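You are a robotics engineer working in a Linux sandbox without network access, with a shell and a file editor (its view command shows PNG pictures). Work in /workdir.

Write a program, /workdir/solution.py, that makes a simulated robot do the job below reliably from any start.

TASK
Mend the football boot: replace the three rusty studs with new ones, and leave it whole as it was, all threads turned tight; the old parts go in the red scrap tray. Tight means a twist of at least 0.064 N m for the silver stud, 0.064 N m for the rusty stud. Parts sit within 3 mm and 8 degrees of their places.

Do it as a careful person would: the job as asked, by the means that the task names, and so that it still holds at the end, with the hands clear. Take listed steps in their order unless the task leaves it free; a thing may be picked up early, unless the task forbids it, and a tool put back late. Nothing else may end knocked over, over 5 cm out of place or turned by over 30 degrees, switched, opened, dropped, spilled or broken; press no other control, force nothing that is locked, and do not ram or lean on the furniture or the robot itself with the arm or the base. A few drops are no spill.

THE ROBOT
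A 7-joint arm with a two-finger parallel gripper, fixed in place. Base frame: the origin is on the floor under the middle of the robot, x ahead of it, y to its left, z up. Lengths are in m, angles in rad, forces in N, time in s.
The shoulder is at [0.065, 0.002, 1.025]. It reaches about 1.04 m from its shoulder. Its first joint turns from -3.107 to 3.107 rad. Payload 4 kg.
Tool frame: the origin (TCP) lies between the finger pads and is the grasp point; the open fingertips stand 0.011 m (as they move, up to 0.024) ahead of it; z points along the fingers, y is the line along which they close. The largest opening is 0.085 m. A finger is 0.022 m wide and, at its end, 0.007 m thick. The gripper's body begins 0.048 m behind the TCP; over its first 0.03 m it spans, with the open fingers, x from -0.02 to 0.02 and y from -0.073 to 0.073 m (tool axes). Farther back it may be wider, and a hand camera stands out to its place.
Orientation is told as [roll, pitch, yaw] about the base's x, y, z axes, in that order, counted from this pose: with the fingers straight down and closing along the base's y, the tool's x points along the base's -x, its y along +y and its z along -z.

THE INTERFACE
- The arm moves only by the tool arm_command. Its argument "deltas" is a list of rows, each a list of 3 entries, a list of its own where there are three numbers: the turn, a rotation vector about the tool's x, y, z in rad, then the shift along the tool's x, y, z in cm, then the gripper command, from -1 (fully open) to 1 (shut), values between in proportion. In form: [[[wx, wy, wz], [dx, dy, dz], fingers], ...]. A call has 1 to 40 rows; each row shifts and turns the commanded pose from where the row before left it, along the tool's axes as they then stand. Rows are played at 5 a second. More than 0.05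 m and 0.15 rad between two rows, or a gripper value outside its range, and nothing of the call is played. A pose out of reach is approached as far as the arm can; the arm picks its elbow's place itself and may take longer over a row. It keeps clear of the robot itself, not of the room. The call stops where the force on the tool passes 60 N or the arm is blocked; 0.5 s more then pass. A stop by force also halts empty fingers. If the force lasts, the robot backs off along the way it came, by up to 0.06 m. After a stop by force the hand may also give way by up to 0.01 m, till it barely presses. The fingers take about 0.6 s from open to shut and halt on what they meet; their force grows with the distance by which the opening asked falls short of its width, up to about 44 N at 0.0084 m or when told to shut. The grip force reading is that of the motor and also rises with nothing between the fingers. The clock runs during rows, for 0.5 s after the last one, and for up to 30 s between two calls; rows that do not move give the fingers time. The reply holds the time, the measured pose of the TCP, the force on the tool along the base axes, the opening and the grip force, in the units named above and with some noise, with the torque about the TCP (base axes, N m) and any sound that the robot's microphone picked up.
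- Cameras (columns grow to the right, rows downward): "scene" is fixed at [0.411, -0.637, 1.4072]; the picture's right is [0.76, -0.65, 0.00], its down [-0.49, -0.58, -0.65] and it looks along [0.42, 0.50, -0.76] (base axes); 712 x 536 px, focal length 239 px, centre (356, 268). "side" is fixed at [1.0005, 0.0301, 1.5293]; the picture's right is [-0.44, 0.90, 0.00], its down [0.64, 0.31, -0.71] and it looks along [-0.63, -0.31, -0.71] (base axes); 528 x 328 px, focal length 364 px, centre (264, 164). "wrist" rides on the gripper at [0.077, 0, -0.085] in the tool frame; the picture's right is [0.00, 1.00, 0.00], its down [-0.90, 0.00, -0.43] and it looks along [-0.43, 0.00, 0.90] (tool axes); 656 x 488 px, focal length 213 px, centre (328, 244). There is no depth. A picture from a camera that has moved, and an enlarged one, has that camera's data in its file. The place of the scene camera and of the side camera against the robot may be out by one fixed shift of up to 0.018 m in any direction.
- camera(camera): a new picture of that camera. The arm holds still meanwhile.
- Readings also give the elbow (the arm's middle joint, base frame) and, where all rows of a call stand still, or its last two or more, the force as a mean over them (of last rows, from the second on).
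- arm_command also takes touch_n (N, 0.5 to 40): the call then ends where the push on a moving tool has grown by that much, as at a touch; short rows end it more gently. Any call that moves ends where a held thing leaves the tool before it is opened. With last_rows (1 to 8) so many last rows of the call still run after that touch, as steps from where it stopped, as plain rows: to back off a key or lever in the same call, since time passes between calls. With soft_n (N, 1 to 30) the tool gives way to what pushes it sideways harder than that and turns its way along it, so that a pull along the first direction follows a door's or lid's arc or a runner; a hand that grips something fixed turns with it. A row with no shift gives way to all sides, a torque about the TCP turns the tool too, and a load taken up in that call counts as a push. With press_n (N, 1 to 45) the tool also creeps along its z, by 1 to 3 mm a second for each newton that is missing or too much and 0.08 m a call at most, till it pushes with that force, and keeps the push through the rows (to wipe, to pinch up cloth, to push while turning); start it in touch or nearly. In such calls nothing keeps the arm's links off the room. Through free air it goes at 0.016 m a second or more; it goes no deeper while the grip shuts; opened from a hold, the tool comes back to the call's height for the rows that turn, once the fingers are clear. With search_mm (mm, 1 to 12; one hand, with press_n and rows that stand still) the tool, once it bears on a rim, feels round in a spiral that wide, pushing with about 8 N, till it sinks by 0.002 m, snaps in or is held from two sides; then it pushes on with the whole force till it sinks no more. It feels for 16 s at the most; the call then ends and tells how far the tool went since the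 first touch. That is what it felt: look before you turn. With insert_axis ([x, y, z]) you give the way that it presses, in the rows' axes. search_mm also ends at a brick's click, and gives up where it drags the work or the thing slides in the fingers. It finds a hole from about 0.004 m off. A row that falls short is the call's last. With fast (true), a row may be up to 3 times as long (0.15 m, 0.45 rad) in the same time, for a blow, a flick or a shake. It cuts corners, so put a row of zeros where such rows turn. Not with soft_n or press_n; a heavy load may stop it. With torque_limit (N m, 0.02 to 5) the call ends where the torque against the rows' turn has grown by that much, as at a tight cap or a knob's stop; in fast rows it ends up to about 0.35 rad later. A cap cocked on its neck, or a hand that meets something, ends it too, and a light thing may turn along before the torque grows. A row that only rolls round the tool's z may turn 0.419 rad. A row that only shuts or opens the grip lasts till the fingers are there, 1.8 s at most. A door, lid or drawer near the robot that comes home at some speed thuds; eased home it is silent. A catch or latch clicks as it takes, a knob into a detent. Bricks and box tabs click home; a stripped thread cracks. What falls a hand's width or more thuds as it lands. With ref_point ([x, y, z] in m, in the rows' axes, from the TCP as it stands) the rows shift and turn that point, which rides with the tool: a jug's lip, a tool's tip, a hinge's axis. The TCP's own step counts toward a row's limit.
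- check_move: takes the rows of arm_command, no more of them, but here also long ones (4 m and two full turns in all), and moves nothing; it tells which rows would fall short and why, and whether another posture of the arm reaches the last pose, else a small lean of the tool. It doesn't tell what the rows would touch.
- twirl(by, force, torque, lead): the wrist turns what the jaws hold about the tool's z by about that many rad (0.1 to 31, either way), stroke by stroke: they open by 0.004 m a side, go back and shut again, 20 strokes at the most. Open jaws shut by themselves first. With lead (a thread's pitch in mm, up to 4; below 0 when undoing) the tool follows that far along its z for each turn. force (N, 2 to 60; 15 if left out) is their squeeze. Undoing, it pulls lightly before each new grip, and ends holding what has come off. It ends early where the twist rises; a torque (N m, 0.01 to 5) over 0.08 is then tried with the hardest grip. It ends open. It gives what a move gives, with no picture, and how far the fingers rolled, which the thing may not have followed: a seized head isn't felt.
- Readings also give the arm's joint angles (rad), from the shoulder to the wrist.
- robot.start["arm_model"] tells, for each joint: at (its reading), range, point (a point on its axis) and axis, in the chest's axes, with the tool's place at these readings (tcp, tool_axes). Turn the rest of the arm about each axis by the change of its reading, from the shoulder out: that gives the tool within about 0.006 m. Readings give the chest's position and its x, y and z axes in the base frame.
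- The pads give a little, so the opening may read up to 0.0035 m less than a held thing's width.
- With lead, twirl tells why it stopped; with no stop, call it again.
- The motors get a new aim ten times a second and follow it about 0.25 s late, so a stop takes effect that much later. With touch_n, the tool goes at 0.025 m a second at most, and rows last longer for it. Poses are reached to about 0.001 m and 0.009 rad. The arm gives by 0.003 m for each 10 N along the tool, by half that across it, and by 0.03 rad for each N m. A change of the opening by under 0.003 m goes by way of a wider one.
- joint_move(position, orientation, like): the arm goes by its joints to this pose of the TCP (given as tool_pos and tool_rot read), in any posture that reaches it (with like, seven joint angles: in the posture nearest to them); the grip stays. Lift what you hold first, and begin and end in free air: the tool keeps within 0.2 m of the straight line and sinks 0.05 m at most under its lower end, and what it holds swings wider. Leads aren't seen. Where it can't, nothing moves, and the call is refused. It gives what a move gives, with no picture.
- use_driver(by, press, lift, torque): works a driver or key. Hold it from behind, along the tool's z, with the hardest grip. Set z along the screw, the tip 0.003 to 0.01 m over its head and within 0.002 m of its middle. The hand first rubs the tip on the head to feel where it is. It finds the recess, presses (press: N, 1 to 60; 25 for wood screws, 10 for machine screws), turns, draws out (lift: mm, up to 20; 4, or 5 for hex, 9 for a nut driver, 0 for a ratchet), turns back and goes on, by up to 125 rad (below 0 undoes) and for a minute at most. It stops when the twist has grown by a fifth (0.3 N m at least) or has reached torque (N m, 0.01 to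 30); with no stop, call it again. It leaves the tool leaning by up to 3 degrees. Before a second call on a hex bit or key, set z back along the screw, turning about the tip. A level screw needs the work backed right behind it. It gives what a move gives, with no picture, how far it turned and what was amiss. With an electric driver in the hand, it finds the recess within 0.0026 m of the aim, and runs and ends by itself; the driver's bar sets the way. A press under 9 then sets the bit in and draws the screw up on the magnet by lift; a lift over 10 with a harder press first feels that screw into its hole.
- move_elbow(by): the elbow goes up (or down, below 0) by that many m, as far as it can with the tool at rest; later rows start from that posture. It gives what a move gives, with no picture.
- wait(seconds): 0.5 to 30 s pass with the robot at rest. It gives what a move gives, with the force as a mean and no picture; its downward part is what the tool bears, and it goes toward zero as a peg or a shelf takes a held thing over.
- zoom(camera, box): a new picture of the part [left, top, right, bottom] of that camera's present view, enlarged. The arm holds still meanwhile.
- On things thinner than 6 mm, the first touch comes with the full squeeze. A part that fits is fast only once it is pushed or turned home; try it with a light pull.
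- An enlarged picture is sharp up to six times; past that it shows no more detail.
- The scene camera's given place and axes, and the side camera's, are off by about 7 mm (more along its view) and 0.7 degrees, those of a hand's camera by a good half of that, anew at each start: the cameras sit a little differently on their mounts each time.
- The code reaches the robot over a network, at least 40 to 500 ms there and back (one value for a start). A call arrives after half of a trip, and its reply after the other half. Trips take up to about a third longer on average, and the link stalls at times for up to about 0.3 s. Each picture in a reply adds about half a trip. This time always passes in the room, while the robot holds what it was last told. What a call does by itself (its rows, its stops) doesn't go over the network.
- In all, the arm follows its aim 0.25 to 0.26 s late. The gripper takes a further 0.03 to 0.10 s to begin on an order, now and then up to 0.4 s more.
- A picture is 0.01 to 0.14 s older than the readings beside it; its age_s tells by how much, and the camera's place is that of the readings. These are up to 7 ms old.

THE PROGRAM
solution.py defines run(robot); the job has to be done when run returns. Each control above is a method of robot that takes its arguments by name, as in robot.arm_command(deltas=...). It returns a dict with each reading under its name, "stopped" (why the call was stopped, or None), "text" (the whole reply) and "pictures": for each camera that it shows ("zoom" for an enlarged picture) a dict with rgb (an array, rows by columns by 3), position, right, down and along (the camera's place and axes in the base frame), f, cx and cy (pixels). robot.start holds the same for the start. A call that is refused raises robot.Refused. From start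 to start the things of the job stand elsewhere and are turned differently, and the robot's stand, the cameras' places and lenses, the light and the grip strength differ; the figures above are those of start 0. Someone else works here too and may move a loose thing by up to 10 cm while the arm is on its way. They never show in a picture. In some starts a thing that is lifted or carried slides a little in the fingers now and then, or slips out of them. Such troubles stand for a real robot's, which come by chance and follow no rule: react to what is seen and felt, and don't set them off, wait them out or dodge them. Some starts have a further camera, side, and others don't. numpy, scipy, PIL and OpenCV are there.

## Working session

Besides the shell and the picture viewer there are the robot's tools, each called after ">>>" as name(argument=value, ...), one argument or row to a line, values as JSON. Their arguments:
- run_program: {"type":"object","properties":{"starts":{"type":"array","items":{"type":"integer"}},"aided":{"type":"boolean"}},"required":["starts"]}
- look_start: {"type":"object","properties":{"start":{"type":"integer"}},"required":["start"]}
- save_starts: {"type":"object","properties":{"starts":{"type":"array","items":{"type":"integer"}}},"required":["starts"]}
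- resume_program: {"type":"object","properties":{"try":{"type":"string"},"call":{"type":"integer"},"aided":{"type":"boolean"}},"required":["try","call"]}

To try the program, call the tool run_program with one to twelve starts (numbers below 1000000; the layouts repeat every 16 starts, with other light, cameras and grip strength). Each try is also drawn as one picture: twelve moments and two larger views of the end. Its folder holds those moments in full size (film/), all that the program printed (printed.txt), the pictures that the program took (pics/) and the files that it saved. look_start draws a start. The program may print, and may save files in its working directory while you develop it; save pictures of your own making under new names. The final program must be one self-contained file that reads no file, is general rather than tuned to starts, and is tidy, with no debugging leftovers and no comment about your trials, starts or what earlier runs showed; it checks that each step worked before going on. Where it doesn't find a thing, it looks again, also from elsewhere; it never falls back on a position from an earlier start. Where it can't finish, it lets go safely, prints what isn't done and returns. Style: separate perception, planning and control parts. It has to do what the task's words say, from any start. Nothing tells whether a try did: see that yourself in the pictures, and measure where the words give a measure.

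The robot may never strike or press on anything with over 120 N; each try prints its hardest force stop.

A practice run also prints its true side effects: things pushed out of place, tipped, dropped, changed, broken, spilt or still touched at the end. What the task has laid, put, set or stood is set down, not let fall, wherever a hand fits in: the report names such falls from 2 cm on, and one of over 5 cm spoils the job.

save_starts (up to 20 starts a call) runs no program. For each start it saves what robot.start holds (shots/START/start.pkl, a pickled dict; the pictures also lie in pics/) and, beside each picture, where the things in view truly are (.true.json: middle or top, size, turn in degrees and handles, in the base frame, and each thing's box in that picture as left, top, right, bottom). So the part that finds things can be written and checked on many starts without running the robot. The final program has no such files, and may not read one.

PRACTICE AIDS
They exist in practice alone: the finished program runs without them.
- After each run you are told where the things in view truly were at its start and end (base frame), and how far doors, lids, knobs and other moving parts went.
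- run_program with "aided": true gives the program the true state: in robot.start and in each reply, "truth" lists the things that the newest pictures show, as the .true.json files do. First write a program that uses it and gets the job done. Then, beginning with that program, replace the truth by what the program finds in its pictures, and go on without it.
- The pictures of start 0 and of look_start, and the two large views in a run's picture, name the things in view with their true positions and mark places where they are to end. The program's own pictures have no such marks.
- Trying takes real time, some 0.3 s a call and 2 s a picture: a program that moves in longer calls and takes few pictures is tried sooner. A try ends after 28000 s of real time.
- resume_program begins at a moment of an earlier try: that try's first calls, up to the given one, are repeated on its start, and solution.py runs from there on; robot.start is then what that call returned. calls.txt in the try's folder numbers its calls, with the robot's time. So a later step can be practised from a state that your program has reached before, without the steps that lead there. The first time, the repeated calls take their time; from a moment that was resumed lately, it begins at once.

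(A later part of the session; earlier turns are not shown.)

```bash
cd /workdir; cat parts/30_reach.py parts/32_grasp.py parts/40_arm.py
```

```text
# ======================================================================================
# Planning: reach, free space and routes
# ======================================================================================

class Reach:
    """What the arm can reach with its elbow up."""
    STRETCH_SPARE = 6 * MM
    WRIST_BEND = (0.3, 1.92)
    WRIST_ROLL = 2.7

    def __init__(self, start):
        model = start["arm_model"]
        points = np.array(model["point"]) + start["chest position"]
        self.shoulder = at_height(points[0], points[1][2])
        self.upper = np.linalg.norm(points[3] - points[1])
        self.fore = np.linalg.norm(points[5] - points[3])
        self.hand = np.linalg.norm(np.subtract(model["tcp"], model["point"][5]))

    def bearing(self, point):
        return azimuth_of(point - self.shoulder)

    def to_wrist(self, pose):
        return pose.p - self.hand * pose.axis - self.shoulder

    def spare(self, pose):
        """How much farther the arm could stretch."""
        return self.upper + self.fore - np.linalg.norm(self.to_wrist(pose))

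    def wrist(self, pose):
        """The angles of the last three joints: forearm roll, bend and hand roll."""
        line = self.to_wrist(pose)
        span = np.linalg.norm(line)
        side = unit(np.cross(UP, line))
        dip = math.acos(np.clip((span ** 2 + self.fore ** 2 - self.upper ** 2)
                                / (2 * span * self.fore), -1.0, 1.0))
        forearm = (line * math.cos(dip) + np.cross(side, line) * math.sin(dip)) / span
        hinge = unit(np.cross(forearm, pose.axis))
        x = pose.R[:, 0]
        return (angle_between(side, hinge), angle_between(forearm, pose.axis),
                math.atan2(x @ hinge, x @ np.cross(pose.axis, hinge)))

    def allows(self, pose, easing=0.0):
        """Whether a pose is reached with room to spare; `easing` (0 to 1) asks for less."""
        if (self.spare(pose) < self.STRETCH_SPARE * (1 - 0.5 * easing)
                or np.linalg.norm(self.to_wrist(pose)[:2]) < 0.26):
            return False
        twist, bend, roll = self.wrist(pose)
        low, high = self.WRIST_BEND
        return (twist < 1.9 + 0.3 * easing and low - 0.1 * easing < bend < high + 0.07 * easing
                and abs(roll) < self.WRIST_ROLL + 0.2 * easing)

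    def compose(self, point, spin, lean=np.zeros(3)):
        """The pose at a point with the camera turned `spin` from straight away from the
        robot, and the hand then leant by a rotation vector."""
        yaw = self.bearing(point) + math.pi + spin
        return Pose(point, turn(lean) @ turn(yaw * UP) @ FINGERS_DOWN)

    def split(self, pose):
        """The spin and the lean of a pose."""
        lean = swing(-UP, pose.axis)
        spin = azimuth_of(turn(-lean) @ pose.R[:, 0]) - self.bearing(pose.p)
        roll = self.wrist(pose)[2]
        return roll + wrap(spin - roll), lean

    def leant_in(self, pose, pivot=None, spare=STRETCH_SPARE):
        """The pose, leant about a pivot towards the robot as far as the reach calls for."""
        pivot = pose.p if pivot is None else pivot
        step = turn(-0.004 * level(self.bearing(pose.p) + math.pi / 2))
        for _ in range(250):
            if self.spare(pose) >= spare:
                break
            pose = Pose(pivot + step @ (pose.p - pivot), step @ pose.R)
        return pose

    def glide(self, start, goal, stride=0.035):
        """Poses on a straight line, turning the way round that the wrist allows."""
        (spin0, lean0), (spin1, lean1) = self.split(start), self.split(goal)
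        turning = (abs(spin1 - spin0 + wrap(self.bearing(goal.p) - self.bearing(start.p)))
                   + np.linalg.norm(lean1 - lean0))
        count = math.ceil(max(np.linalg.norm(goal.p - start.p) / stride, turning / 0.11, 1))
        between = [self.compose(start.p + t * (goal.p - start.p), spin0 + t * (spin1 - spin0),
                                lean0 + t * (lean1 - lean0)) for t in np.arange(1, count) / count]
        spare = min(self.spare(start), self.spare(goal), 2 * self.STRETCH_SPARE)
        return [self.leant_in(pose, spare=spare) for pose in between] + [goal]


@dataclass(frozen=True, eq=False)
class Block:
    """An upright obstacle with rounded corners, in the frame of the thing it is part of."""
    frame: Pose
    middle: tuple
    half: tuple
    rounding: float
    span: tuple

    def distance(self, points):
        local = self.frame.local(points)
        out = np.abs(local[..., :2] - self.middle) - self.half + self.rounding
        sideways = (np.linalg.norm(np.maximum(out, 0), axis=-1)
                    + np.minimum(out.max(axis=-1), 0) - self.rounding)
        upright = np.maximum(local[..., 2] - self.span[1], self.span[0] - local[..., 2])
        return np.where((sideways > 0) & (upright > 0), np.hypot(sideways, upright),
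                        np.maximum(sideways, upright))


def boot_blocks(boot, sockets_with_studs):
    shapes = [((-64, 1.5), (74, 35), 30, (-127, -2)),        # heel and waist
              ((50, -0.5), (58, 47), 42, (-60, -2)),         # forefoot
              ((100, -1), (38, 34), 33, (-50, -2)),          # toe
              ((40, 0), (60, 16), 12, (-127, -50)),          # post
              ((0, 0), (140, 60), 12, (-127, -117))]         # plate
    blocks = [Block(boot, *(np.multiply(value, MM) for value in shape)) for shape in shapes]
    return blocks + [stud_block(boot.apply(SOCKETS[k] + STUD_MIDDLE)) for k in sockets_with_studs]


def stud_block(middle, radius=STUD_RADIUS):
    return Block(Pose.flat(middle), (0, 0), (radius, radius), radius, (-12 * MM, 12 * MM))


def tray_blocks(tray):
    wall = 2 * MM
    return [Block(tray, end * across * (TRAY_HALF - wall), np.where(across, wall, TRAY_HALF), 0,
                  (0, TRAY_RIM)) for across in np.eye(2) for end in (-1, 1)]


class Space:
    """The known obstacles, over a ground that is taken to be cluttered up to `ground`."""

    def __init__(self, blocks, ground):
        self.blocks = blocks
        self.ground = ground
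        self.top = max([ground] + [block.frame.p[2] + block.span[1] for block in blocks])

    def distance(self, points):
        distances = [block.distance(points) for block in self.blocks]
        return np.min(distances + [np.full(points.shape[:-1], np.inf)], axis=0)

    def clearance(self, poses, body):
        """The least distance from the blocks, up to 3 cm, of a body at these poses."""
        points = np.vstack([pose.apply(body) for pose in poses])
        return self.distance(points[points[:, 2] < self.top + 0.03]).min(initial=0.03)

    def in_sight(self, eye, point):
        line = point + np.linspace(0.04, 1.0, 60)[:, None] * (eye - point)
        return self.distance(line).min() > 6 * MM


def route(reach, space, body, start, goal):
    """Poses that lead up, across and down to a goal, as low as the obstacles allow."""
    tight = min(space.clearance([start], body), space.clearance([goal], body), 8 * MM) - 2 * MM
    best = None
    for z in max(start.p[2], goal.p[2]) + np.arange(0.0, 0.25, 0.015):
        rise, fall = (reach.leant_in(Pose(at_height(end.p, z), end.R)) for end in (start, goal))
        across = reach.glide(rise, fall)
        lowest = min(pose.apply(body)[:, 2].min() for pose in across)
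        closer = reach.glide(rise, fall, 0.012)
        if lowest < space.ground or space.clearance(closer, body) < min(15 * MM, tight + z - goal.p[2]):
            continue
        legs = reach.glide(start, rise, 0.01) + reach.glide(fall, goal, 0.01)
        path = reach.glide(start, rise) + across + reach.glide(fall, goal)
        if space.clearance(legs, body) >= min(tight, 2 * MM):
            if all(reach.allows(pose, 1.0) for pose in path):
                return path
            best = best or path
    if best is None:
        raise Trouble("there is no free way for the hand")
    return best


def viewpoint(reach, eye, target, spin, lean=np.zeros(3)):
    """A pose that has the camera at `eye` and the target in view, clear of the fingers,
    with the hand's spin as near to the given one as may be; None if there is none."""
    for trial in sorted(spin + np.arange(-5.2, 5.3, 0.4), key=lambda s: abs(s - spin)):
        pose = reach.compose(eye, trial, lean)
        pose = reach.leant_in(pose.shifted(-pose.R @ CAMERA.p), eye, 20 * MM)
        x, y, z = (pose @ CAMERA).local(target)
        if abs(trial) < 2.5 and abs(x) < 0.8 * z and -0.95 * z < y < 0.08 * z and reach.allows(pose):
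            return pose
    return None


# ======================================================================================
# Planning: taking studs up and putting them down
# ======================================================================================

APPROACH_OPENING = 30 * MM
HOVER = 32 * MM
SOCKET_LEAN = 0.3              # the most that the hand may lean when it sets a stud in
STANDING_LEAN = 0.8            # and when it stands one up on the board


def slant(held):
    """The angle by which the hand leans when the stud that it holds is upright."""
    return angle_between(held.axis, -UP)


def hovering(reach, pose, direction, height=HOVER):
    return reach.leant_in(pose.shifted(height * direction))


@dataclass(frozen=True, eq=False)
class Grip:
    """A way to hold a stud: its width between the pads, and the points in its frame
    (midway between the pads) that they must cover."""
    width: float
    core: np.ndarray
    extra_cost: float

    @property
    def opening(self):
        return self.width + APPROACH_OPENING - 2 * STUD_RADIUS


ACROSS = Grip(2 * STUD_RADIUS, np.linspace(0.5 * MM, STUD_WAIST - 0.5 * MM, 12)[:, None] * UP, 0.0)
ENDWISE = Grip(STUD_HEIGHT + SHANK_LENGTH, STUD_MIDDLE + lathe([(0, 4)], 12), 0.8)


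def grip_of(held):
    return ENDWISE if lengthwise(held) else ACROSS


@functools.cache
def finger_ends(grip):
    """Points on the ends of the fingers, both open for a grip and shut on the stud."""
    points = np.vstack(finger_parts(grip.width) + finger_parts(grip.opening))
    return points[points[:, 2] > -12 * MM]


def shank_lead(held):
    """How far the shank's end reaches beyond the fingers when the held stud is upright."""
    return held.local(finger_ends(ACROSS))[:, 2].min() + SHANK_LENGTH


def ready_for_socket(held):
    return slant(held) < SOCKET_LEAN + 0.06 and shank_lead(held) > 1 * MM


def grasp_axes(stud):
    """The grips that a resting stud allows, each with the hand's orientations for it."""
    if abs(stud.axis[2]) > 0.9:
        closings = [(ACROSS, stud.R @ level(a)) for a in np.arange(24) * math.tau / 24]
    else:
        closings = [(ACROSS, turn(roll * stud.axis) @ unit(np.cross(UP, stud.axis)))
                    for roll in np.add.outer([0, math.pi], [0, -0.08, 0.08, -0.16, 0.16]).ravel()]
        closings += [(ENDWISE, stud.axis), (ENDWISE, -stud.axis)]
    leans = np.outer([-1, 1], [0.03, 0.06, 0.1, 0.15, 0.2, 0.28, 0.4, 0.55, 0.7, 0.8, 0.9]).ravel()
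    for grip, y in closings:
        for lean in (0.0, *leans):
            z = turn(lean * y) @ unit(y[2] * y - UP)
            yield grip, np.column_stack([np.cross(y, z), y, z])


def handling_cost(stud, R, to_be_fitted):
    """How much work is left after a stud has been taken up with this orientation."""
    lean, angle = angle_between(R[:, 2], -UP), angle_between(R[:, 2], -stud.axis)
    if not to_be_fitted:
        return lean
    if angle < STANDING_LEAN:
        return angle + 0.6 * (angle > SOCKET_LEAN)
    to_lay_down = abs(angle - math.pi / 2)
    return 3.0 + 0.5 * lean + to_lay_down + 3.0 * (to_lay_down > STANDING_LEAN)


def grasp_options(reach, stud, to_be_fitted):
    """The poses in which the pads would hold a stud and stay clear of the ground, as
    (cost, grip, pose), the cheapest first."""
    ground = stud.apply(STUD)[:, 2].min()
    options = []
    for grip, R in grasp_axes(stud):
        core, tip = stud.apply(grip.core), fingertip(grip.width)
        central = Pose(core.mean(axis=0) - tip * R[:, 2], R)
        if not reach.allows(central, 1.0):
            continue
        effort = (handling_cost(stud, R, to_be_fitted) + grip.extra_cost
                  + 0.03 * abs(reach.wrist(central)[2]))
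        lowest = central.apply(finger_ends(grip))[:, 2].min()
        held = central.inverse() @ stud
        lead = shank_lead(held) if to_be_fitted and slant(held) < STANDING_LEAN else math.inf
        for depth, aside in itertools.product((1.5, 3, 4.5, 6.5), (0, -3, 3, -6, 6)):
            shift = R @ [aside * MM, 0, depth * MM]
            pose = central.shifted(shift)
            x, _, z = pose.local(core).T
            overlap = ((np.abs(x) < PAD_HALF_WIDTH) & (z < tip)).mean()
            if lowest + shift[2] > ground + 1.8 * MM and overlap > 0.6:
                cost = (effort + 0.025 * abs(aside) + 0.03 * abs(depth - 4.5) + 0.5 * (1 - overlap)
                        + 0.06 * max(0.0, 2 - (lead + shift @ stud.axis) / MM))
                options.append((cost, grip, pose))
    return sorted(options, key=lambda option: option[0])


def plan_grasp(reach, space, stud, steps, to_be_fitted, failed=()):
    """The best grip and pose to take up a stud with; `failed` are poses tried in vain."""
    bodies = {grip: hand_points(grip.opening) for grip in (ACROSS, ENDWISE)}
    best_cost, best = math.inf, None
    for cost, grip, pose in grasp_options(reach, stud, to_be_fitted):
        if cost >= best_cost:
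            break
        gap = steps.clearance(pose.apply(finger_ends(grip))) / MM
        cost += 0.12 * np.clip(6 - gap, 0, 6) + 0.7 * np.clip(2 - gap, 0, 10)
        cost += sum(4 * max(0.0, 1 - pose.gap(other) / 0.08) for other in failed)
        if cost >= best_cost:
            continue
        above = hovering(reach, pose, -pose.axis)
        if not (reach.allows(pose) and reach.allows(above, 0.5)
                and pose.apply(HAND_BODY)[:, 2].min() > space.ground):
            continue
        clearance = space.clearance([pose, pose.shifted(-HOVER / 2 * pose.axis), above], bodies[grip])
        cost += 0.06 * max(0.0, 10 - clearance / MM)
        if clearance > 1.5 * MM and cost < best_cost:
            best_cost, best = cost, (grip, pose)
    if best is None:
        raise Trouble("a stud lies where the hand can't get at it")
    return best


def resting_pose(reach, held, attitude, heading, place):
    """The hand's pose that sets the held stud down on a place: "upright", "lying" or
    "as held".  The heading turns the hand about the vertical."""
    axis = FINGERS_DOWN @ held.axis
    wanted = {"upright": UP, "as held": axis, "lying": unit(axis * [1, 1, 0] + [1e-6, 0, 0])}[attitude]
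    pose = Pose(np.zeros(3), turn(heading * UP) @ turn(swing(axis, wanted)) @ FINGERS_DOWN)
    lowest = pose.apply(np.vstack([held.apply(STUD), finger_ends(grip_of(held))]))[:, 2].min()
    foot = at_height((pose @ held).apply(STUD_MIDDLE), lowest)
    return reach.leant_in(pose.shifted(place - foot), place)


def plan_placement(reach, space, hand, held, attitude, places, most_tilt):
    """The best of the ways to set the held stud down on one of the places, which are given
    in order of preference; returns the place and the hand's heading, or None."""
    body = hand_points(grip_of(held).opening)
    spin = reach.wrist(hand)[2]
    best_cost, best = math.inf, None
    for rank, place in enumerate(places):
        for heading in np.arange(24) * math.tau / 24:
            if 0.02 * rank >= best_cost:
                return best
            pose = resting_pose(reach, held, attitude, heading, place)
            above = hovering(reach, pose, UP)
            stud = pose @ held
            tilt = {"upright": angle_between(stud.axis, UP), "lying": abs(stud.axis[2]),
                    "as held": angle_between(pose.axis, -UP)}[attitude]
            roll = reach.wrist(pose)[2]
            cost = 0.02 * rank + 10 * tilt + 0.1 * abs(roll) + 0.03 * abs(roll - spin)
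            if (tilt > most_tilt or cost >= best_cost or not reach.allows(pose)
                    or not reach.allows(above, 0.5)
                    or pose.apply(HAND_BODY)[:, 2].min() < max(space.ground - 15 * MM, place[2] + 15 * MM)):
                continue
            poses = [pose, above]
            if attitude == "lying":
                again = steep_grasp(stud)
                if not all(reach.allows(p) for p in (again, again.shifted(-HOVER * again.axis))):
                    continue
                poses.append(again)
            clearance = space.clearance(poses, body)
            cost += 0.05 * max(0.0, 20 - clearance / MM)
            if clearance > 2 * MM and cost < best_cost:
                best_cost, best = cost, (place, heading)
    return best


def tray_places(tray, scrap):
    """Places in the tray, the ones that are farthest from the studs in it first."""
    places = tray.apply(grid([-0.032, 0.0, 0.032], [0.0, -0.018, 0.018], TRAY_FLOOR)).reshape(-1, 3)
    return sorted(places, key=lambda place: apart(place, tray.p) / 4
                  - min([apart(place, other) for other in scrap] + [0.03]))


def turning_pose(reach, socket):
    """The hand's pose for turning the stud in a socket, with the fingertips just clear of the rim."""
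    return reach.leant_in(reach.compose(socket + (fingertip(ACROSS.width) + 4 * MM) * UP, 0.0), socket)


def steep_grasp(stud):
    """The hand's pose that takes up a lying stud so that it can be stood on its shank."""
    z = unit(-1.2 * stud.axis - UP)
    y = unit(np.cross(z, UP))
    return Pose(stud.p - 18 * MM * z, np.column_stack([np.cross(y, z), y, z]))


# ======================================================================================
# Control: the arm, its fingers and its camera
# ======================================================================================

def finger_command(opening):
    return float(np.clip(1 - 2 * opening / FULL_OPENING, -1.0, 1.0))


def subdivide(start, path, stride):
    """A path with so many poses put in that each is one row from the one before."""
    poses = [start]
    for pose in path:
        here = poses[-1]
        shift, rotation = pose.p - here.p, turn_vector(here.R.T @ pose.R)
        count = math.ceil(max(np.linalg.norm(shift) / stride, np.linalg.norm(rotation) / 0.14) - 1e-3)
        poses += [Pose(here.p + shift * k / count, here.R @ turn(rotation * k / count))
                  for k in range(1, count + 1)]
    return poses[1:]


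class Arm:
    """The robot's controls, with its latest readings."""
    TOUCH = 3.0
    ARRIVED = 9 * MM

    def __init__(self, robot):
        self.robot = robot
        self.reading = robot.start
        self.lens = robot.start["pictures"]["wrist"]
        self.mount = np.zeros(6)
        self.fingers = finger_command(self.opening)
        self.aim = self.pose           # the commanded pose, as far as it can be told
        self.strained = False          # whether the arm has fallen short of a pose

    @property
    def pose(self):
        rotation = Rotation.from_euler("xyz", self.reading["tool_rot"]).as_matrix()
        return Pose(np.array(self.reading["tool_pos"], float), rotation @ FINGERS_DOWN)

    @property
    def opening(self):
        return self.reading["grip_width"]

    @property
    def holding(self):
        """Whether the shut fingers have something as wide as a stud between them."""
        return self.fingers == 1.0 and 13 * MM < self.opening < 26 * MM

    def call(self, control, **arguments):
        """Works one control; returns why it stopped early, or None."""
        try:
            self.reading = getattr(self.robot, control)(**arguments)
        except self.robot.Refused as refusal:
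            raise Trouble(f"{control} was refused: {refusal}") from refusal
        if self.reading["stopped"] or control != "arm_command" or "out of reach" in self.reading["text"]:
            self.aim = self.pose
        return self.reading["stopped"]

    def play(self, poses, **guards):
        """Commands one row for each of the poses; returns why it stopped early, or None."""
        steps = [a.inverse() @ b for a, b in zip([self.aim] + poses, poses)]
        self.aim = poses[-1]
        stopped = self.call("arm_command", **guards, deltas=[
            [turn_vector(step.R).tolist(), (100 * step.p).tolist(), self.fingers] for step in steps])
        miss = self.aim.inverse() @ self.pose
        share = 0.35 if self.aim.gap(self.pose) < self.ARRIVED else 1.0
        self.aim = self.aim @ Pose(share * miss.p, turn(share * turn_vector(miss.R)))
        return stopped

    def follow(self, path, stride=0.045, **guards):
        """Moves through these poses; returns why it didn't get to the last one, or None.
        Where the arm falls a little short on the way, it goes on from there."""
        shortfalls = 0
        while path := subdivide(self.aim, path, stride):
            stopped = self.play(path[:40], **guards)
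            if stopped:
                return stopped
            gaps = [self.pose.gap(pose) for pose in path[:40]]
            done = len(gaps)
            if gaps[-1] > self.ARRIVED:
                done = 1 + int(np.argmin(gaps))
                shortfalls += 1
                if shortfalls > 5 or done == len(path) or min(gaps) > 3 * self.ARRIVED:
                    self.strained = True
                    return "the arm fell short of a pose"
            path = path[done:]
        return None

    def settle(self, goal):
        """Takes out what is left of the way to a goal."""
        for _ in range(4):
            miss = goal.inverse() @ self.pose
            if np.linalg.norm(miss.p * [1, 1, 0.6]) < 0.9 * MM and np.abs(turn_vector(miss.R)).max() < 0.012:
                break
            if self.follow([goal]):
                break

    def feel(self, path, stride):
        """Creeps along a path; returns whether it felt a touch on the way."""
        stopped = self.follow(path, stride, touch_n=self.TOUCH)
        if stopped and "as much as was asked" not in stopped:
            raise Trouble(f"a move was stopped: {stopped}")
        return bool(stopped)

    def unwind(self):
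        """Rolls the hand back to the middle of its last joint's range."""
        angle = self.reading["joint angles"][6]
        count = math.ceil(abs(angle) / 0.35)
        if count > 1:
            self.play([self.aim @ Pose.flat(np.zeros(3), angle * k / count) for k in range(1, count + 1)])

    def set_fingers(self, command):
        self.fingers = command
        self.call("arm_command", deltas=[[[0, 0, 0], [0, 0, 0], command]] * 2)

    def open(self, width=FULL_OPENING):
        self.set_fingers(finger_command(width))

    def shut(self):
        self.set_fingers(1.0)

    def unfold(self, pose, bearing):
        """Goes to a pose in the posture with the elbow up and the joints in mid-range."""
        angles = Rotation.from_matrix(pose.R @ FINGERS_DOWN).as_euler("xyz")
        self.call("joint_move", position=pose.p.tolist(), orientation=angles.tolist(),
                  like=[bearing, 0.4, 0.0, 1.3, 0.0, 1.4, 0.0])
        self.strained = False

    def twirl(self, angle, force, **limits):
        """Turns a stud on its thread; returns how far the fingers rolled and why it stopped."""
        stopped = self.call("twirl", by=angle, force=force,
                            lead=math.copysign(THREAD_PITCH_MM, angle), **limits)
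        self.fingers = 1.0 if "still held" in (stopped or "") else finger_command(self.opening)
        return abs(self.reading["fingers rolled"]), stopped or ""

    def picture(self, points=None):
        """A view from the hand's camera, enlarged to frame these points if any are given."""
        if points is None:
            reply = self.robot.camera(camera="wrist")["pictures"]["wrist"]
        else:
            reply = self.robot.zoom(camera="wrist", box=self.frame(points))["pictures"]["zoom"]
        return View(reply, self.mount, self.pose, self.opening)

    def frame(self, points):
        """The box of the whole picture that shows these points."""
        camera = self.pose @ CAMERA
        whole = View(dict(self.lens, position=camera.p, right=camera.R[:, 0], down=camera.R[:, 1],
                          along=camera.R[:, 2]), self.mount)
        size = np.array(whole.rgb.shape[1::-1], float)
        pixels = np.clip(whole.project(points.reshape(-1, 3)), 0, size)
        low, high = pixels.min(axis=0), pixels.max(axis=0)
        half = size / 2 * np.clip(((high - low) / size).max(), 1 / 6, 0.98)
        middle = np.clip((low + high) / 2, half, size - half)
        return np.concatenate([middle - half, middle + half]).tolist()
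```

```bash
cd /workdir; sed -n 1,330p parts/50_job.py
```

```text
# ======================================================================================
# The job
# ======================================================================================

@dataclass(frozen=True, eq=False)
class Loose:
    """A stud that has been found lying about, with the low steps that may be around it."""
    pose: Pose
    kind: str
    steps: Steps

    @property
    def middle(self):
        return self.pose.apply(STUD_MIDDLE)


class Bench:
    """What is known of the work bench, and the looks that keep it up to date."""
    EYE_LEVEL = 0.175          # the camera's height over the sockets when it looks round
    EYE_RANGE = 0.7            # places farther than this from the shoulder are seen aslant
    ARM_RANGE = 0.97           # and beyond this nothing can be taken up

    def __init__(self, arm, reach):
        self.arm = arm
        self.reach = reach
        self.boot = None
        self.tray = None
        self.sockets = ["unseen"] * len(SOCKETS)
        self.loose = []
        self.scrap = []
        self.open_places = []
        self.held = None

    def height(self, over_sockets):
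        return self.boot.p[2] + over_sockets

    def socket(self, k):
        return self.boot.apply(SOCKETS[k])

    def studded(self, but=None):
        return [k for k, content in enumerate(self.sockets) if content != "empty" and k != but]

    def space(self, but=None):
        """The obstacles, leaving out the stud in one socket or one loose stud."""
        blocks = boot_blocks(self.boot, self.studded(but))
        blocks += [stud_block(stud.middle, 11 * MM) for stud in self.loose if stud is not but]
        if self.tray is not None:
            blocks += tray_blocks(self.tray) + [stud_block(place, 11 * MM) for place in self.scrap]
        return Space(blocks, self.height(BOARD_LEVEL) + 30 * MM)

    def travel(self, goal):
        body = hand_points(self.arm.opening, self.held)
        stopped = self.arm.follow(route(self.reach, self.space(), body, self.arm.pose, goal))
        if stopped:
            raise Trouble(f"a move was stopped: {stopped}")

    def station(self, bearing, radius, lean):
        """A pose high over the bench, with the camera leant away from the robot."""
        point = self.reach.shoulder + radius * level(bearing) + 0.08 * UP
        return self.reach.compose(point, 0.0, -lean * level(bearing + math.pi / 2))

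    def straighten(self):
        """Lifts the hand and brings the arm back to its usual posture."""
        arm = self.arm
        bearing = self.reach.bearing(arm.pose.p)
        station = self.station(bearing, 0.5, 0.25)
        arm.follow([self.reach.leant_in(Pose(at_height(arm.pose.p, station.p[2] - 0.08), arm.pose.R))])
        arm.unfold(station, bearing)

    def eye(self, target):
        """The camera's usual place for a look at a target."""
        beyond = max(0.0, apart(target, self.reach.shoulder) - self.EYE_RANGE)
        return at_height(target - beyond * level(self.reach.bearing(target)), self.height(self.EYE_LEVEL))

    def stand_to_see(self, target, offset=np.zeros(3), spin=None, lean=np.zeros(3)):
        """Brings the camera to its place for a target, moved by an offset; False if it can't."""
        spin = self.reach.split(self.arm.pose)[0] if spin is None else spin
        eye = self.eye(target)
        pose = viewpoint(self.reach, eye + offset, target, spin, lean + swing(-UP, unit(target - eye)))
        if pose is not None:
            self.travel(pose)
        return pose is not None

    # ---- the boot

    def sweep_for_boot(self):
        """Looks round the robot until the boot shows; returns its rough pose."""
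        arm, reach = self.arm, self.reach
        bearing = np.clip(reach.bearing(arm.pose.p), -0.6, 0.6)
        arm.unfold(self.station(bearing, 0.5, 0.25), bearing)
        for radius, lean, span in ((0.5, 0.25, 1.0), (0.55, 0.45, 1.5), (0.42, 0.1, 2.5)):
            stops = [bearing, *np.arange(-span, span + 0.1, 0.5)]
            while stops:
                goal = stops.pop(np.argmin(np.abs(np.subtract(stops, bearing))))
                way = np.linspace(bearing, goal, 2 + int(abs(goal - bearing) / 0.07))
                arm.follow(reach.glide(arm.pose, self.station(bearing, radius, lean))
                           + [self.station(b, radius, lean) for b in way])
                bearing = goal
                boot = spot_boot(arm.picture())
                if boot is not None:
                    return boot
        raise Trouble("the boot is not to be seen")

    def boot_picture(self):
        return self.arm.picture(self.boot.apply(grid([-0.17, 0.17], [-0.08, 0.08])))

    def find_boot(self):
        """Finds the boot, and on it the error with which the camera is mounted."""
        self.boot = self.sweep_for_boot()
        self.stand_to_see(self.boot.p, spin=0.0)
        self.boot = spot_boot(self.arm.picture()) or self.boot
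        out = level(self.reach.bearing(self.boot.p))
        left = np.cross(UP, out)
        views = []
        for spin, offset, lean in ((0.0, -0.09 * out, -0.5 * left),
                                   (-1.2, -0.05 * left - 0.03 * out, 0.4 * out - 0.1 * left),
                                   (-2.0, -0.05 * out, 0.0 * out),
                                   (0.0, 0.04 * out, 0.0 * out),
                                   (1.2, 0.05 * left - 0.03 * out, -0.4 * out - 0.1 * left),
                                   (2.0, -0.05 * out, 0.0 * out)):
            if self.stand_to_see(self.boot.p, offset, spin, lean):
                views.append(self.boot_picture())
        fit = calibrate(views, self.boot) if len(views) >= 4 else None
        if fit is None:
            self.boot = None
            raise Trouble("the boot could not be measured")
        self.boot, self.arm.mount = fit
        self.sockets = [max(("rusty", "silver", "empty"), key=votes.count) for votes
                        in zip(*(socket_contents(view, self.boot) for view in views))]

    def look_at_boot(self):
        """Brings the boot's pose up to date from above; returns the view, across which it lies."""
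        for offset in [np.zeros(3)] + [0.1 * level(a) for a in range(0, 6, 2)]:
            spin = (self.boot.heading - self.reach.bearing(self.boot.p)) % math.pi - math.pi / 2
            if self.stand_to_see(self.boot.p, offset, spin):
                rough = spot_boot(self.arm.picture())
                if rough is not None:
                    self.boot = Pose(at_height(rough.p, self.boot.p[2]), rough.R)
                    view = self.boot_picture()
                    if self.confirm_boot(view):
                        return view
        raise Trouble("the boot is not where it was")

    def confirm_boot(self, view):
        """Whether a view shows the boot about where it is thought to be; refines its pose."""
        boot, _, share = fit_boot(view, self.boot, self.studded(), self.held)
        if share > 0.6:
            self.boot = boot
        return share > 0.6

    def socket_is_filled(self, k):
        """Takes a thorough look at whether a stud stands in a socket."""
        if socket_contents(self.look_at_boot(), self.boot)[k] == "empty":
            return False
        stud = self.inspect(self.socket(k), (SOLE_LEVEL,), but=k)
        return stud is None or stands_in(stud.pose, self.socket(k))

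    # ---- the tray

    def look_at_tray(self):
        """Finds the tray, measures it from above and notes the rusty studs that are to stay in it."""
        board = self.height(BOARD_LEVEL)
        stations = [self.boot.apply(np.array([x, y, BOARD_LEVEL]))
                    for x, y in ((-0.25, 0), (0, 0.15), (0, -0.15), (0.3, 0), (-0.4, -0.15))]
        for station in ([] if self.tray is None else [self.tray.p]) + stations:
            if not self.stand_to_see(station, spin=0.0):
                continue
            for tray, _ in red_patches(self.arm.picture(), board)[:2]:
                for _ in range(2):
                    if not self.stand_to_see(tray.p, spin=0.0):
                        break
                    view = self.arm.picture(tray.apply(grid([-0.11, 0.11], [-0.1, 0.1])))
                    for tray, whole in red_patches(view, board)[:1]:
                        if whole:
                            self.tray = tray
                            self.scrap = [place for place in scrap_in_tray(view, tray) if
                                          all(apart(place, stud.middle) > 8 * MM for stud in self.loose)]
                            return
        raise Trouble("the scrap tray is not to be seen")

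    # ---- loose studs

    def inspect(self, place, levels, but=None):
        """Looks at a place from up to three sides; returns the stud that is there, or None."""
        space, views, offsets = self.space(but), [], []
        point = at_height(place, self.height(max(levels)) + 0.012)
        options = [np.zeros(3)] + [r * level(a * math.pi / 4) for r in (0.06, 0.13) for a in range(8)]
        options = [o * (self.eye(point) - point)[2] / 0.28 for o in options]
        options = [o for o in options if space.in_sight(self.eye(point) + o, point)]
        while options and len(views) < 3:
            spread = [min((np.linalg.norm(o - used) for used in offsets), default=0) for o in options]
            offset = options.pop(int(np.argmax(spread)))
            if self.stand_to_see(point, offset):
                offsets.append(offset)
                views.append(self.arm.picture(point + square(35)[::70, ::70]))
        stud = fit_loose(views, place, [self.height(z) for z in levels]) if len(views) > 1 else None
        if stud is None or looks_like_socket(stud, self.boot):
            return None
        return Loose(stud, stud_kind(views, stud), Steps(views[0], stud, self.height(PLATE_LEVEL)))

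    def note(self, stud):
        if stud is not None and all(apart(stud.middle, place) > 8 * MM for place in self.scrap):
            self.loose = [s for s in self.loose if apart(s.middle, stud.middle) > 15 * MM] + [stud]

    def at_large(self, kind):
        return [stud for stud in self.loose if stud.kind == kind]

    def survey(self, stations, kind, near):
        """Pictures the bench from some stations.  Returns the views, and the places in them
        where a stud may be: the likeliest first, given that it is sought near a place."""
        views, spots = [], []
        for station in stations:
            middle = at_height(station, self.height(BOARD_LEVEL + 0.018))
            places = middle + grid(np.arange(-175, 176) * MM, np.arange(-130, 131) * MM) @ self.boot.R.T
            if self.stand_to_see(middle, spin=0.0):
                view = self.arm.picture(places[::130, ::175])
                views.append(view)
                spots += [(strength / (0.5 + apart(place, near)), place)
                          for strength, place in stud_spots(view, places, kind)
                          if apart(place, self.reach.shoulder) < self.ARM_RANGE
                          and not behind_sole(view, self.boot, place)]
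        return views, [place for _, place in sorted(spots, key=lambda spot: -spot[0])]

    def stations(self, xs, ys):
        """A zigzag over a lattice in the boot's frame, as far as the arm can get at it."""
        rows = [self.boot.apply(row)[::(-1) ** k] for k, row in enumerate(grid(xs, ys))]
        return [p for p in np.vstack(rows) if 0.28 < apart(p, self.reach.shoulder) < self.ARM_RANGE + 0.05]

    def search(self, kind, wanted, near=None):
        """Looks for loose studs until so many are known: on the boot and near a place if
        one is given, then on the board, then all around."""
        tried = []

        def follow_up(places, most, levels=(TABLE_LEVEL, BOARD_LEVEL, PLATE_LEVEL)):
            """Inspects places that are new; returns whether enough studs are known."""
            most += len(tried)
            for place in places:
                if len(self.at_large(kind)) >= wanted or len(tried) >= most:
                    break
                known = self.scrap + [stud.middle for stud in self.loose]
                if (all(apart(place, other) > 12 * MM for other in tried)
                        and all(apart(place, other) > 16 * MM for other in known)):
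                    tried.append(place)
                    self.note(self.inspect(place, levels))
            return len(self.at_large(kind)) >= wanted

        if near is None:
            near = self.boot.p
        else:
            if follow_up(strays_on_sole(self.look_at_boot(), self.boot, self.studded()), 6, (SOLE_LEVEL,)):
                return
            tried.clear()
            side = self.boot.R[:, 1] * math.copysign(0.06, self.boot.local(near)[1])
            if follow_up(self.survey([near + side], kind, near)[1], 5):
                return
        views, places = self.survey(self.stations((-0.25, 0.05, 0.35), (-0.125, 0.105)), kind, near)
        self.open_places = open_places(views, self.boot)
        if not follow_up(places, 12):
            around = self.stations((-0.4, -0.1, 0.2, 0.5), (-0.45, -0.225, 0.0, 0.225, 0.45))
            follow_up(self.survey(around, kind, near)[1], 25)


class Job:
    """The steps of the repair, and which of them comes next."""
    TIGHTENING_TORQUE = 0.13   # well over what counts as tight, well under what does harm
    ATTEMPTS = 8

    def __init__(self, robot):
        self.arm = Arm(robot)
        self.reach = Reach(robot.start)
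        self.bench = Bench(self.arm, self.reach)
        self.held_kind = None
        self.last_held_at = None
        self.misses_with_hold = 0
        self.removed = 0
        self.still_to_turn = collections.defaultdict(float)
        self.reviewed = False
        self.failed_grasps = []
        self.failures = collections.Counter()

    # ---- handling

    def approach(self, goal, stride=4 * MM):
        """Feels its way to a nearby pose; returns whether something stopped it.
        A touch counts when it is felt twice at the same place."""
        arm, touched_at = self.arm, None
        for _ in range(4):
            if not arm.feel(self.reach.glide(arm.pose, goal, 0.012), stride):
                return False
            if touched_at is not None and np.linalg.norm(arm.pose.p - touched_at) < 1.5 * MM:
                break
            touched_at, stride = arm.pose.p, min(stride, 2 * MM)
        return True

    def back_off(self, direction=None):
        pose = self.arm.pose
        goal = hovering(self.reach, pose, -pose.axis if direction is None else direction)
        self.arm.follow(self.reach.glide(pose, goal, 0.008))

    def take(self, kind, held):
        """Lifts the stud that the fingers have shut on."""
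        self.bench.held, self.held_kind = in_jaws(held), kind
        self.last_held_at, self.misses_with_hold = self.arm.pose.p, 0
        self.back_off(unit(UP - self.arm.pose.axis))

    def check_hold(self):
        if not self.arm.holding:
            raise Trouble("the stud has slipped out of the fingers")

    def measure_hold(self):
        """Looks how the stud sits between the fingers now."""
        bench = self.bench
        self.check_hold()
        if not lengthwise(bench.held):
            view = self.arm.picture(self.arm.pose.apply(bench.held.apply(2 * STUD)))
            held, score = fit_held(view, bench.held)
            if score > 0.3:
                bench.held = held

    def let_go(self):
        self.arm.open(grip_of(self.bench.held).opening)
        self.bench.held, self.last_held_at = None, self.arm.pose.p
        self.back_off()

    def pick_up(self, stud):
        arm, bench = self.arm, self.bench
        if apart(stud.middle, bench.boot.p) < 0.25:
            bench.look_at_boot()
        space = bench.space(but=stud)
        failed = [pose for pose in self.failed_grasps if apart(pose.p, stud.middle) < 0.03]
```

```bash
cd /workdir; sed -n 330,640p parts/50_job.py; cat dev/rec.py dev/j1.py dev/d1.py
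```

```text
        failed = [pose for pose in self.failed_grasps if apart(pose.p, stud.middle) < 0.03]
        try:
            grip, grasp = plan_grasp(self.reach, space, stud.pose, stud.steps, stud.kind == "silver", failed)
            arm.open(grip.opening)
            bench.travel(hovering(self.reach, grasp, -grasp.axis))
        finally:
            bench.loose.remove(stud)
            self.last_held_at = stud.middle
        pose, score = fit_again(arm.picture(stud.middle + square(25)[::50, ::50]), stud.pose)
        if score < 0.3:
            raise Trouble("a stud is no longer where it was seen")
        grasp = grasp.shifted(pose.p - stud.pose.p)
        self.failed_grasps.append(grasp)
        arm.settle(hovering(self.reach, grasp, -grasp.axis))
        if self.approach(grasp) and np.linalg.norm(arm.pose.p - grasp.p) > 3 * MM:
            raise Trouble("the hand touched something on its way to a stud")
        arm.shut()
        if not arm.holding:
            raise Trouble("the fingers missed the stud")
        self.failed_grasps.pop()
        self.take(stud.kind, arm.pose.inverse() @ pose)
        self.measure_hold()

    def hover_to_place(self, attitude, places, most_tilt):
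        """Carries the stud over the best of some places; returns it and the hand's heading."""
        bench = self.bench
        plan = plan_placement(self.reach, bench.space(), self.arm.pose, bench.held, attitude,
                              places, most_tilt)
        if plan is not None:
            pose = resting_pose(self.reach, bench.held, attitude, plan[1], plan[0])
            bench.travel(hovering(self.reach, pose, UP))
            self.measure_hold()
        return plan

    def lower(self, attitude, place, heading):
        """Lowers the held stud till it touches; returns how far over the place that was."""
        pose = resting_pose(self.reach, self.bench.held, attitude, heading, place)
        close = hovering(self.reach, pose, UP, 4 * MM)
        if not self.approach(close):
            self.arm.settle(close)
            self.check_hold()
            if not self.approach(pose.shifted(-10 * MM * UP), 1 * MM):
                self.check_hold()
                raise Trouble("there was nothing to set the stud on")
        self.check_hold()
        return self.arm.pose.p[2] - pose.p[2]

    def set_aside(self):
        """Stands the held stud on the open board or, failing that, lays it down there."""
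        bench = self.bench
        space = bench.space()
        places = sorted((place for place in bench.open_places
                         if space.distance(place + 0.01 * UP) > 0.04),
                        key=lambda place: apart(place, self.arm.pose.p))[:120]
        for attitude in ["upright"] * (slant(bench.held) < STANDING_LEAN + 0.1) + ["lying"]:
            plan = self.hover_to_place(attitude, places, 0.02)
            if plan is not None:
                if self.lower(attitude, *plan) > 5 * MM:
                    bench.open_places = [p for p in bench.open_places if apart(p, plan[0]) > 0.05]
                    raise Trouble("something is in the way on the board")
                self.let_go()
                return bench.note(bench.inspect(plan[0], (BOARD_LEVEL,)))
        raise Trouble("there is no room to set a stud down")

    # ---- turning

    def hover_over_socket(self, k):
        """Brings the open hand over a socket; returns whether a stud stands in it."""
        arm, bench = self.arm, self.bench
        arm.open(APPROACH_OPENING)
        sure = False
        for _ in range(3):
            bench.travel(hovering(self.reach, turning_pose(self.reach, bench.socket(k)), UP))
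            if not bench.confirm_boot(bench.boot_picture()):
                bench.look_at_boot()
            elif sure or stud_in_socket(arm.picture(bench.socket(k) + 2 * STUD), bench.socket(k)):
                return True
            elif not (sure := bench.socket_is_filled(k)):
                return False
        raise Trouble("the boot is not where it was")

    def empty_socket(self, k):
        """Notes that the stud has left a socket; returns its kind."""
        bench = self.bench
        kind = "rusty" if bench.sockets[k] == "rusty" else "silver"
        self.removed += kind == "rusty"
        bench.sockets[k], self.last_held_at = "empty", bench.socket(k)
        return kind

    def turn_stud(self, k, angle, force, **limits):
        """Centres the hand on the stud in a socket and turns it for a while; returns how far
        the fingers rolled and why they stopped.  The hand ends over the socket, with the
        stud if that has come off."""
        arm = self.arm
        if not self.hover_over_socket(k):
            raise Trouble(f"a {self.empty_socket(k)} stud has fallen from its socket")
        pose = turning_pose(self.reach, self.bench.socket(k))
        arm.settle(hovering(self.reach, pose, UP))
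        if self.approach(pose) and arm.pose.p[2] > pose.p[2] + 2 * MM:
            raise Trouble("the hand touched something on its way to a socket")
        arm.settle(pose)
        rolled, why = arm.twirl(angle, force, **limits)
        if "still held" in why:
            arm.shut()
            self.take(self.empty_socket(k), Pose(fingertip(arm.opening) * UP, FINGERS_DOWN))
        else:
            self.back_off(UP)
        arm.unwind()
        return rolled, why

    def unscrew(self, k):
        self.bench.look_at_boot()
        for _ in range(5):
            self.turn_stud(k, -24.0, 30)
            if self.bench.held is not None:
                return self.measure_hold()
        raise Trouble("a stud does not come off")

    def tighten(self, k):
        """Turns a stud until it resists with the tightening torque.  One that binds early,
        or never, has not taken its thread and has to come out again."""
        sockets = self.bench.sockets
        for _ in range(6):
            rolled, why = self.turn_stud(k, 24.0, 15, torque=self.TIGHTENING_TORQUE)
            self.still_to_turn[k] -= rolled
            if "torque asked for" in why and self.still_to_turn[k] < THREAD_TURN / 4:
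                sockets[k] = "tight"
                return
            if self.still_to_turn[k] < -THREAD_TURN:
                break
        sockets[k] = "cocked"
        raise Trouble("a stud does not go home")

    # ---- the old studs

    def scrap(self):
        """Sets the rusty stud in the hand down in the tray, away from the others."""
        arm, bench = self.arm, self.bench
        if self.misses_with_hold or bench.tray is None:
            bench.look_at_tray()
        plan = self.hover_to_place("as held", tray_places(bench.tray, bench.scrap), 0.4)
        if plan is None:
            raise Trouble("the tray is out of reach")
        if not tray_is_there(arm.picture(), bench.tray):
            raise Trouble("the tray is no longer where it was seen")
        if self.lower("as held", *plan) > 12 * MM:
            raise Trouble("something is in the way in the tray")
        self.let_go()
        bench.look_at_tray()

    def retrieve(self):
        """Takes up a rusty stud that has gone astray, or that fell into the tray without
        having been set down there."""
        bench = self.bench
        if not bench.at_large("rusty"):
            settled = bench.scrap
            bench.look_at_tray()
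            if len(bench.scrap) > len(settled):
                fallen = [place for place in bench.scrap if all(apart(place, p) > 4 * MM for p in settled)]
                bench.scrap = [place for place in bench.scrap if all(place is not p for p in fallen)]
                for place in fallen:
                    bench.note(bench.inspect(place, (BOARD_LEVEL + TRAY_FLOOR,)))
            else:
                bench.search("rusty", 1, self.last_held_at)
        if not bench.at_large("rusty"):
            raise NotFound("a rusty stud is not to be found")
        self.pick_up(bench.at_large("rusty")[0])

    # ---- the new studs

    def fetch(self):
        """Takes up a new stud: one that is on the boot first, then the ones that stand."""
        bench = self.bench
        wanted = bench.sockets.count("empty")
        if len(bench.at_large("silver")) < wanted:
            bench.search("silver", wanted, self.last_held_at)
        studs = sorted(bench.at_large("silver"),
                       key=lambda stud: (stud.middle[2] < bench.height(SOLE_LEVEL), -stud.pose.axis[2]))
        if not studs:
            raise NotFound("no new stud is to be found")
        self.pick_up(studs[self.failures["fetch", wanted] // 2 % len(studs)])

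    def bring_new(self):
        """Sets the new stud in the hand into a socket, or down where it can be taken better."""
        bench = self.bench
        if ready_for_socket(bench.held) and self.misses_with_hold < 3:
            if self.misses_with_hold:
                bench.look_at_boot()
            empty = [k for k, content in enumerate(bench.sockets) if content == "empty"]
            for k in sorted(empty, key=lambda k: -apart(bench.socket(k), self.reach.shoulder)):
                plan = self.hover_to_place("upright", [bench.socket(k)], 0.06)
                if plan is not None:
                    return self.insert(k, plan[1])
        self.set_aside()

    def insert(self, k, heading):
        arm, bench = self.arm, self.bench
        if not bench.confirm_boot(bench.boot_picture()):
            raise Trouble("the boot is not where it was")
        if self.lower("upright", bench.socket(k), heading) > 3 * MM:
            raise Trouble("something is in the way over a socket")
        self.measure_hold()
        if apart((arm.pose @ bench.held).apply(-SHANK_LENGTH * UP), bench.socket(k)) > 1.6 * MM:
            raise Trouble("the stud has missed its socket")
        bench.sockets[k], self.still_to_turn[k] = "started", THREAD_TURN
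        self.let_go()

    # ---- the whole

    def take_stock(self):
        self.bench.look_at_tray()
        self.bench.search("silver", self.bench.sockets.count("rusty"))

    def review(self):
        """Looks the finished work over, which leaves the hand clear of it."""
        bench = self.bench
        bench.look_at_tray()
        for k, content in enumerate(socket_contents(bench.look_at_boot(), bench.boot)):
            if content == "empty" and bench.sockets[k] != "empty" and not bench.socket_is_filled(k):
                self.empty_socket(k)
        self.reviewed = True

    def steps_due(self):
        """The steps that are still to do, the most pressing first: (name, action) pairs."""
        bench = self.bench

        def for_sockets(content, action):
            return [((action.__name__, k), functools.partial(action, k))
                    for k in range(len(SOCKETS)) if bench.sockets[k] == content]

        empty, astray = bench.sockets.count("empty"), self.removed - len(bench.scrap)
        if bench.boot is None:
            return [(("find the boot",), bench.find_boot)]
        if bench.held is not None:
            return [(("scrap", self.removed), self.scrap) if self.held_kind == "rusty"
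                    else (("set in", empty), self.bring_new)]
        return ([(("take stock",), self.take_stock)] * (bench.tray is None)
                + [(("retrieve", astray), self.retrieve)] * (astray > 0)
                + for_sockets("started", self.tighten)
                + for_sockets("cocked", self.unscrew)
                + for_sockets("rusty", self.unscrew)
                + [(("fetch", empty), self.fetch)] * (empty > 0)
                + for_sockets("silver", self.tighten)
                + [(("review",), self.review)] * (not self.reviewed))

    def recover(self):
        """Frees the hand after a step has gone wrong, and notes if the stud has left it."""
        arm, bench = self.arm, self.bench
        self.misses_with_hold += 1
        if bench.held is not None and not arm.holding:
            bench.held, self.last_held_at = None, arm.pose.p
        if bench.held is None:
            arm.open(max(arm.opening, APPROACH_OPENING))
        if bench.boot is not None and arm.pose.p[2] < bench.height(0.06):
            self.back_off(unit(UP - arm.pose.axis))
        if arm.strained:
            bench.straighten()

    def put_down_here(self):
        """Lowers the held stud onto whatever is under it."""
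        pose = self.arm.pose
        self.approach(Pose(at_height(pose.p, self.bench.height(TABLE_LEVEL)), pose.R))
        self.let_go()

    def attempt(self, name, action):
        """Carries out a step; returns whether it worked."""
        try:
            action()
        except (Trouble, ValueError, cv2.error) as trouble:
            self.failures[name] += getattr(trouble, "weight", 1)
            print(f"{name[0]}: {trouble}")
            return False
        return True

    def left_undone(self):
        sockets = self.bench.sockets
        counts = {"sockets not seen": sockets.count("unseen"),
                  "rusty studs still in the boot": sockets.count("rusty"),
                  "empty sockets": sockets.count("empty"),
                  "studs not found tight": sum(map(sockets.count, ("started", "cocked", "silver"))),
                  "old studs not seen in the tray": self.removed - len(self.bench.scrap)}
        return [f"{what}: {count}" for what, count in counts.items() if count > 0]

    def run(self):
        for _ in range(100):
            due = [step for step in self.steps_due() if self.failures[step[0]] < self.ATTEMPTS]
            if not due:
                break
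            self.reviewed = False
            if not self.attempt(*due[0]):
                self.attempt(("recover",), self.recover)
        for way in (self.set_aside, self.put_down_here):
            if self.bench.held is not None and not self.attempt(("let go",), way):
                self.attempt(("recover",), self.recover)
        undone = self.left_undone()
        print("Not done - " + "; ".join(undone) if undone else "The boot is mended.")


def run(robot):
    Job(robot).run()
import pickle, time, traceback
class Rec:
    """dev wrapper: logs calls, keeps the truth and the picture numbers"""
    def __init__(s,robot):
        s.r=robot; s.start=robot.start; s.Refused=robot.Refused; s.n=0; s.f=open('log.txt','w'); s.truth={}; s.pics=[]; s.tag=''; s.last=robot.start; s.note(robot.start)
    def note(s,o):
        if o.get('truth') is not None: s.now=o['truth']
    def log(s,*a): print(*a,file=s.f,flush=True)
    def __getattr__(s,name):
        fn=getattr(s.r,name)
        def call(**kw):
            s.n+=1; t=time.time()
            try: o=fn(**kw)
            except Exception as e: s.log(s.n,name,'EXC',e); raise
            s.note(o)
            k={a:(len(b) if a=='deltas' else np.round(b,3).tolist() if not isinstance(b,str) else b) for a,b in kw.items()}
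            if o.get('pictures'):
                for c,p in o['pictures'].items(): s.pics.append(dict(n=s.n,tag=s.tag,pic={a:b for a,b in p.items() if a!='rgb'},jpg=cv2.imencode('.png',np.asarray(p['rgb']))[1],p=s.last['tool_pos'],rot=s.last['tool_rot'],w=s.last['grip_width'],truth=o.get('truth')))
                s.log(s.n,name,s.tag,k)
            else:
                s.last=o if 'tool_pos' in o else s.last
                extra=[l for l in o['text'].split('\n') if not l.startswith(('chest','elbow','joint angles','joints allow','clock','tool_','wrist_f','torque','grip','truth'))]
                s.log(s.n,name,k,'t',o.get('clock'),o.get('tool_pos'),o.get('tool_rot'),'w',o.get('grip_width'),'F',o.get('wrist_force'),'q',o.get('joint angles'),' ; '.join(extra)[:400])
            return o
        return call
    def save(s,**kw): pickle.dump(dict(pics=s.pics,**kw),open('rec.pkl','wb'))
def _wrap(cls,name,r,show=None):
    fn=getattr(cls,name) if cls else globals()[name]
    def w(*a,**k):
        old=r.tag
        if cls: r.tag=name; r.log('>>',name,[np.round(x,3).tolist() if isinstance(x,(np.ndarray,float,int)) else x if isinstance(x,str) else '' for x in a[1:]])
        t=time.process_time()
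        try: o=fn(*a,**k)
        except Trouble as e: r.log('!!',name,e); raise
        finally: r.tag=old
        if show: r.log('  =',name,show(o,*a),'%.1fs'%(time.process_time()-t))
        return o
    w.__name__=name
    setattr(cls,name,w) if cls else globals().__setitem__(name,w)
def _mm(v): return np.round(np.array(v)*1000,1).tolist()
def instrument(r):
    def near(p):
        T=[t for t in getattr(r,'now',[]) if 'stud' in t['name']]
        if not T: return ''
        t=min(T,key=lambda t:np.linalg.norm(np.array(t['centre'])-p)); return f"true {t['name'][0]} d={_mm(p-t['centre'])} tilt {t['tilt']}"
    def st(s): return f"{_mm(s.apply(STUD_MIDDLE))} tilt {math.degrees(angle_between(s.axis,UP)):.1f} {near(s.apply(STUD_MIDDLE))}"
    for n in 'find_boot look_at_boot look_at_tray inspect search socket_is_filled'.split(): _wrap(Bench,n,r)
    _wrap(None,'scrap_in_tray',r,lambda o,v,t:[_mm(t.local(p)[:2]) for p in o])
    for n in 'measure_hold pick_up hover_over_socket unscrew scrap retrieve fetch bring_new set_aside insert tighten recover let_go review'.split(): _wrap(Job,n,r)
    _play=Arm.play
    def play(s,poses,**k):
        o=_play(s,poses,**k); m=poses[-1].inverse()@s.pose; r.log('   e',_mm(m.p),_mm(turn_vector(m.R)),o[:20] if o else ''); return o
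    Arm.play=play
    _wrap(Job,'lower',r,lambda o,*a:_mm(o))
    _wrap(None,'calibrate',r,lambda o,v,*a:o and (len(v),_mm(o[0].p),round(math.degrees(o[0].heading),1),_mm(o[1])))
    def sc(v,s):
        sh=square(12)[::2,::2].reshape(-1,3); a=np.linalg.norm(sh,axis=1); S=np.array([stud_scores(x,stud_cues(x,s.p),s,sh) for x in v])
        return S[:,a.argmin()].mean(),np.percentile(S[:,a>4*MM],95,axis=1).mean()
    _wrap(None,'is_stud',r,lambda o,v,s:"%s %d views %.2f chance %.2f %s"%(o,len(v),*sc(v,s),st(s)))
    _wrap(None,'fit_again',r,lambda o,v,s:f"{o[1]:.2f} moved {_mm(o[0].p-s.p)} {st(o[0])}")
    _wrap(None,'fit_held',r,lambda o,v,h:f"{o[1]:.2f} p {_mm(o[0].p)} was {_mm(h.p)} slant {slant(o[0]):.3f} was {slant(h):.3f} {st(v.tool@o[0])}")
    _wrap(None,'stud_in_socket',r,lambda o,v,s:f"{o} {near(s+0.008*UP)}")
    _wrap(Bench,'survey',r,lambda o,*a:f"{len(o[0])} views {len(o[1])} spots "+' '.join(str(_mm(p[:2])) for p in o[1][:6]))
    _wrap(None,'fit_boot',r,lambda o,v,b,*a:f"{o[2]:.2f} n {len(o[1][0])} moved {_mm(o[0].p-b.p)} {math.degrees(wrap(o[0].heading-b.heading)):.2f} at {_mm(o[0].p)}")
    _wrap(None,'plan_grasp',r,lambda g,R,sp,s,steps,*a:(lambda o:f"{'END' if g[0] is ENDWISE else ''} lean {angle_between(o.axis,-UP):.2f} held {_mm((o.inverse()@s).p)} q {np.round(R.wrist(o),2)} clear {sp.clearance([o],hand_points(g[0].opening))*1000:.0f} step {steps.clearance(o.apply(finger_ends(g[0])))*1000:.0f} spare {R.spare(o)*1000:.0f}")(g[1]))
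    _wrap(None,'plan_placement',r,lambda o,*a:o and (a[4],_mm(o[0]),round(o[1],2)))
_run=run
def run(robot):
    r=Rec(robot); instrument(r)
    try: _run(r)
    except Exception: traceback.print_exc(); r.log(traceback.format_exc())
    r.save(boot=(np.zeros(3),0),mount=np.zeros(6))

# dev stress test: lets go of carried studs on the way, to practise the recovery
_run2=_run
def _run(r):
    rng=np.random.default_rng(int(np.asarray(r.start['pictures']['wrist']['rgb']).sum())%2**31)
    job=Job(r); count=collections.Counter(); _play=Arm.play
    def studs():
        o=r.r.camera(camera='scene'); T=[t for t in o.get('truth') or [] if 'stud' in t['name']]
        return [(t['name'][0],np.array(t['centre']),t['tilt']) for t in T]
    def play(s,poses,**k):
        key=(job.held_kind,job.removed,job.bench.sockets.count('empty'))
        if job.bench.held is None or k or len(poses)<8 or r.tag not in('scrap','bring_new') or count[key]>=1:
            return _play(s,poses,**k)
        count[key]+=1; before=studs(); i=int(rng.integers(2,len(poses)-1)); slow=rng.random()<0.5
        a,b=poses[:i],poses[i:i+3]
        if slow: a=subdivide(s.aim,a,0.012)[:37]; b=subdivide(a[-1],b,0.012)[:3]
        steps=[x.inverse()@y for x,y in zip([s.aim]+a+b,a+b)]; op=finger_command(0.034)
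        s.call('arm_command',deltas=[[turn_vector(t.R).tolist(),(100*t.p).tolist(),1.0 if n<len(a) else op] for n,t in enumerate(steps)])
        s.fingers=op; s.aim=s.pose; s.call('wait',seconds=6); after=studs()
        new=[(n,_mm(job.bench.boot.local(c)),t,round(apart(c,a[-1].p),3)) for n,c,t in after if n==job.held_kind[0] and all(np.linalg.norm(c-x[1])>0.004 for x in before)]
        r.log('DROP',job.held_kind,'slow' if slow else 'fast','from',_mm(job.bench.boot.local(a[-1].p)),'v',_mm((b[0].p-a[-1].p)*5),'->',new)
        return 'the held thing left the tool (test)'
    Arm.play=play
    job.run()
```

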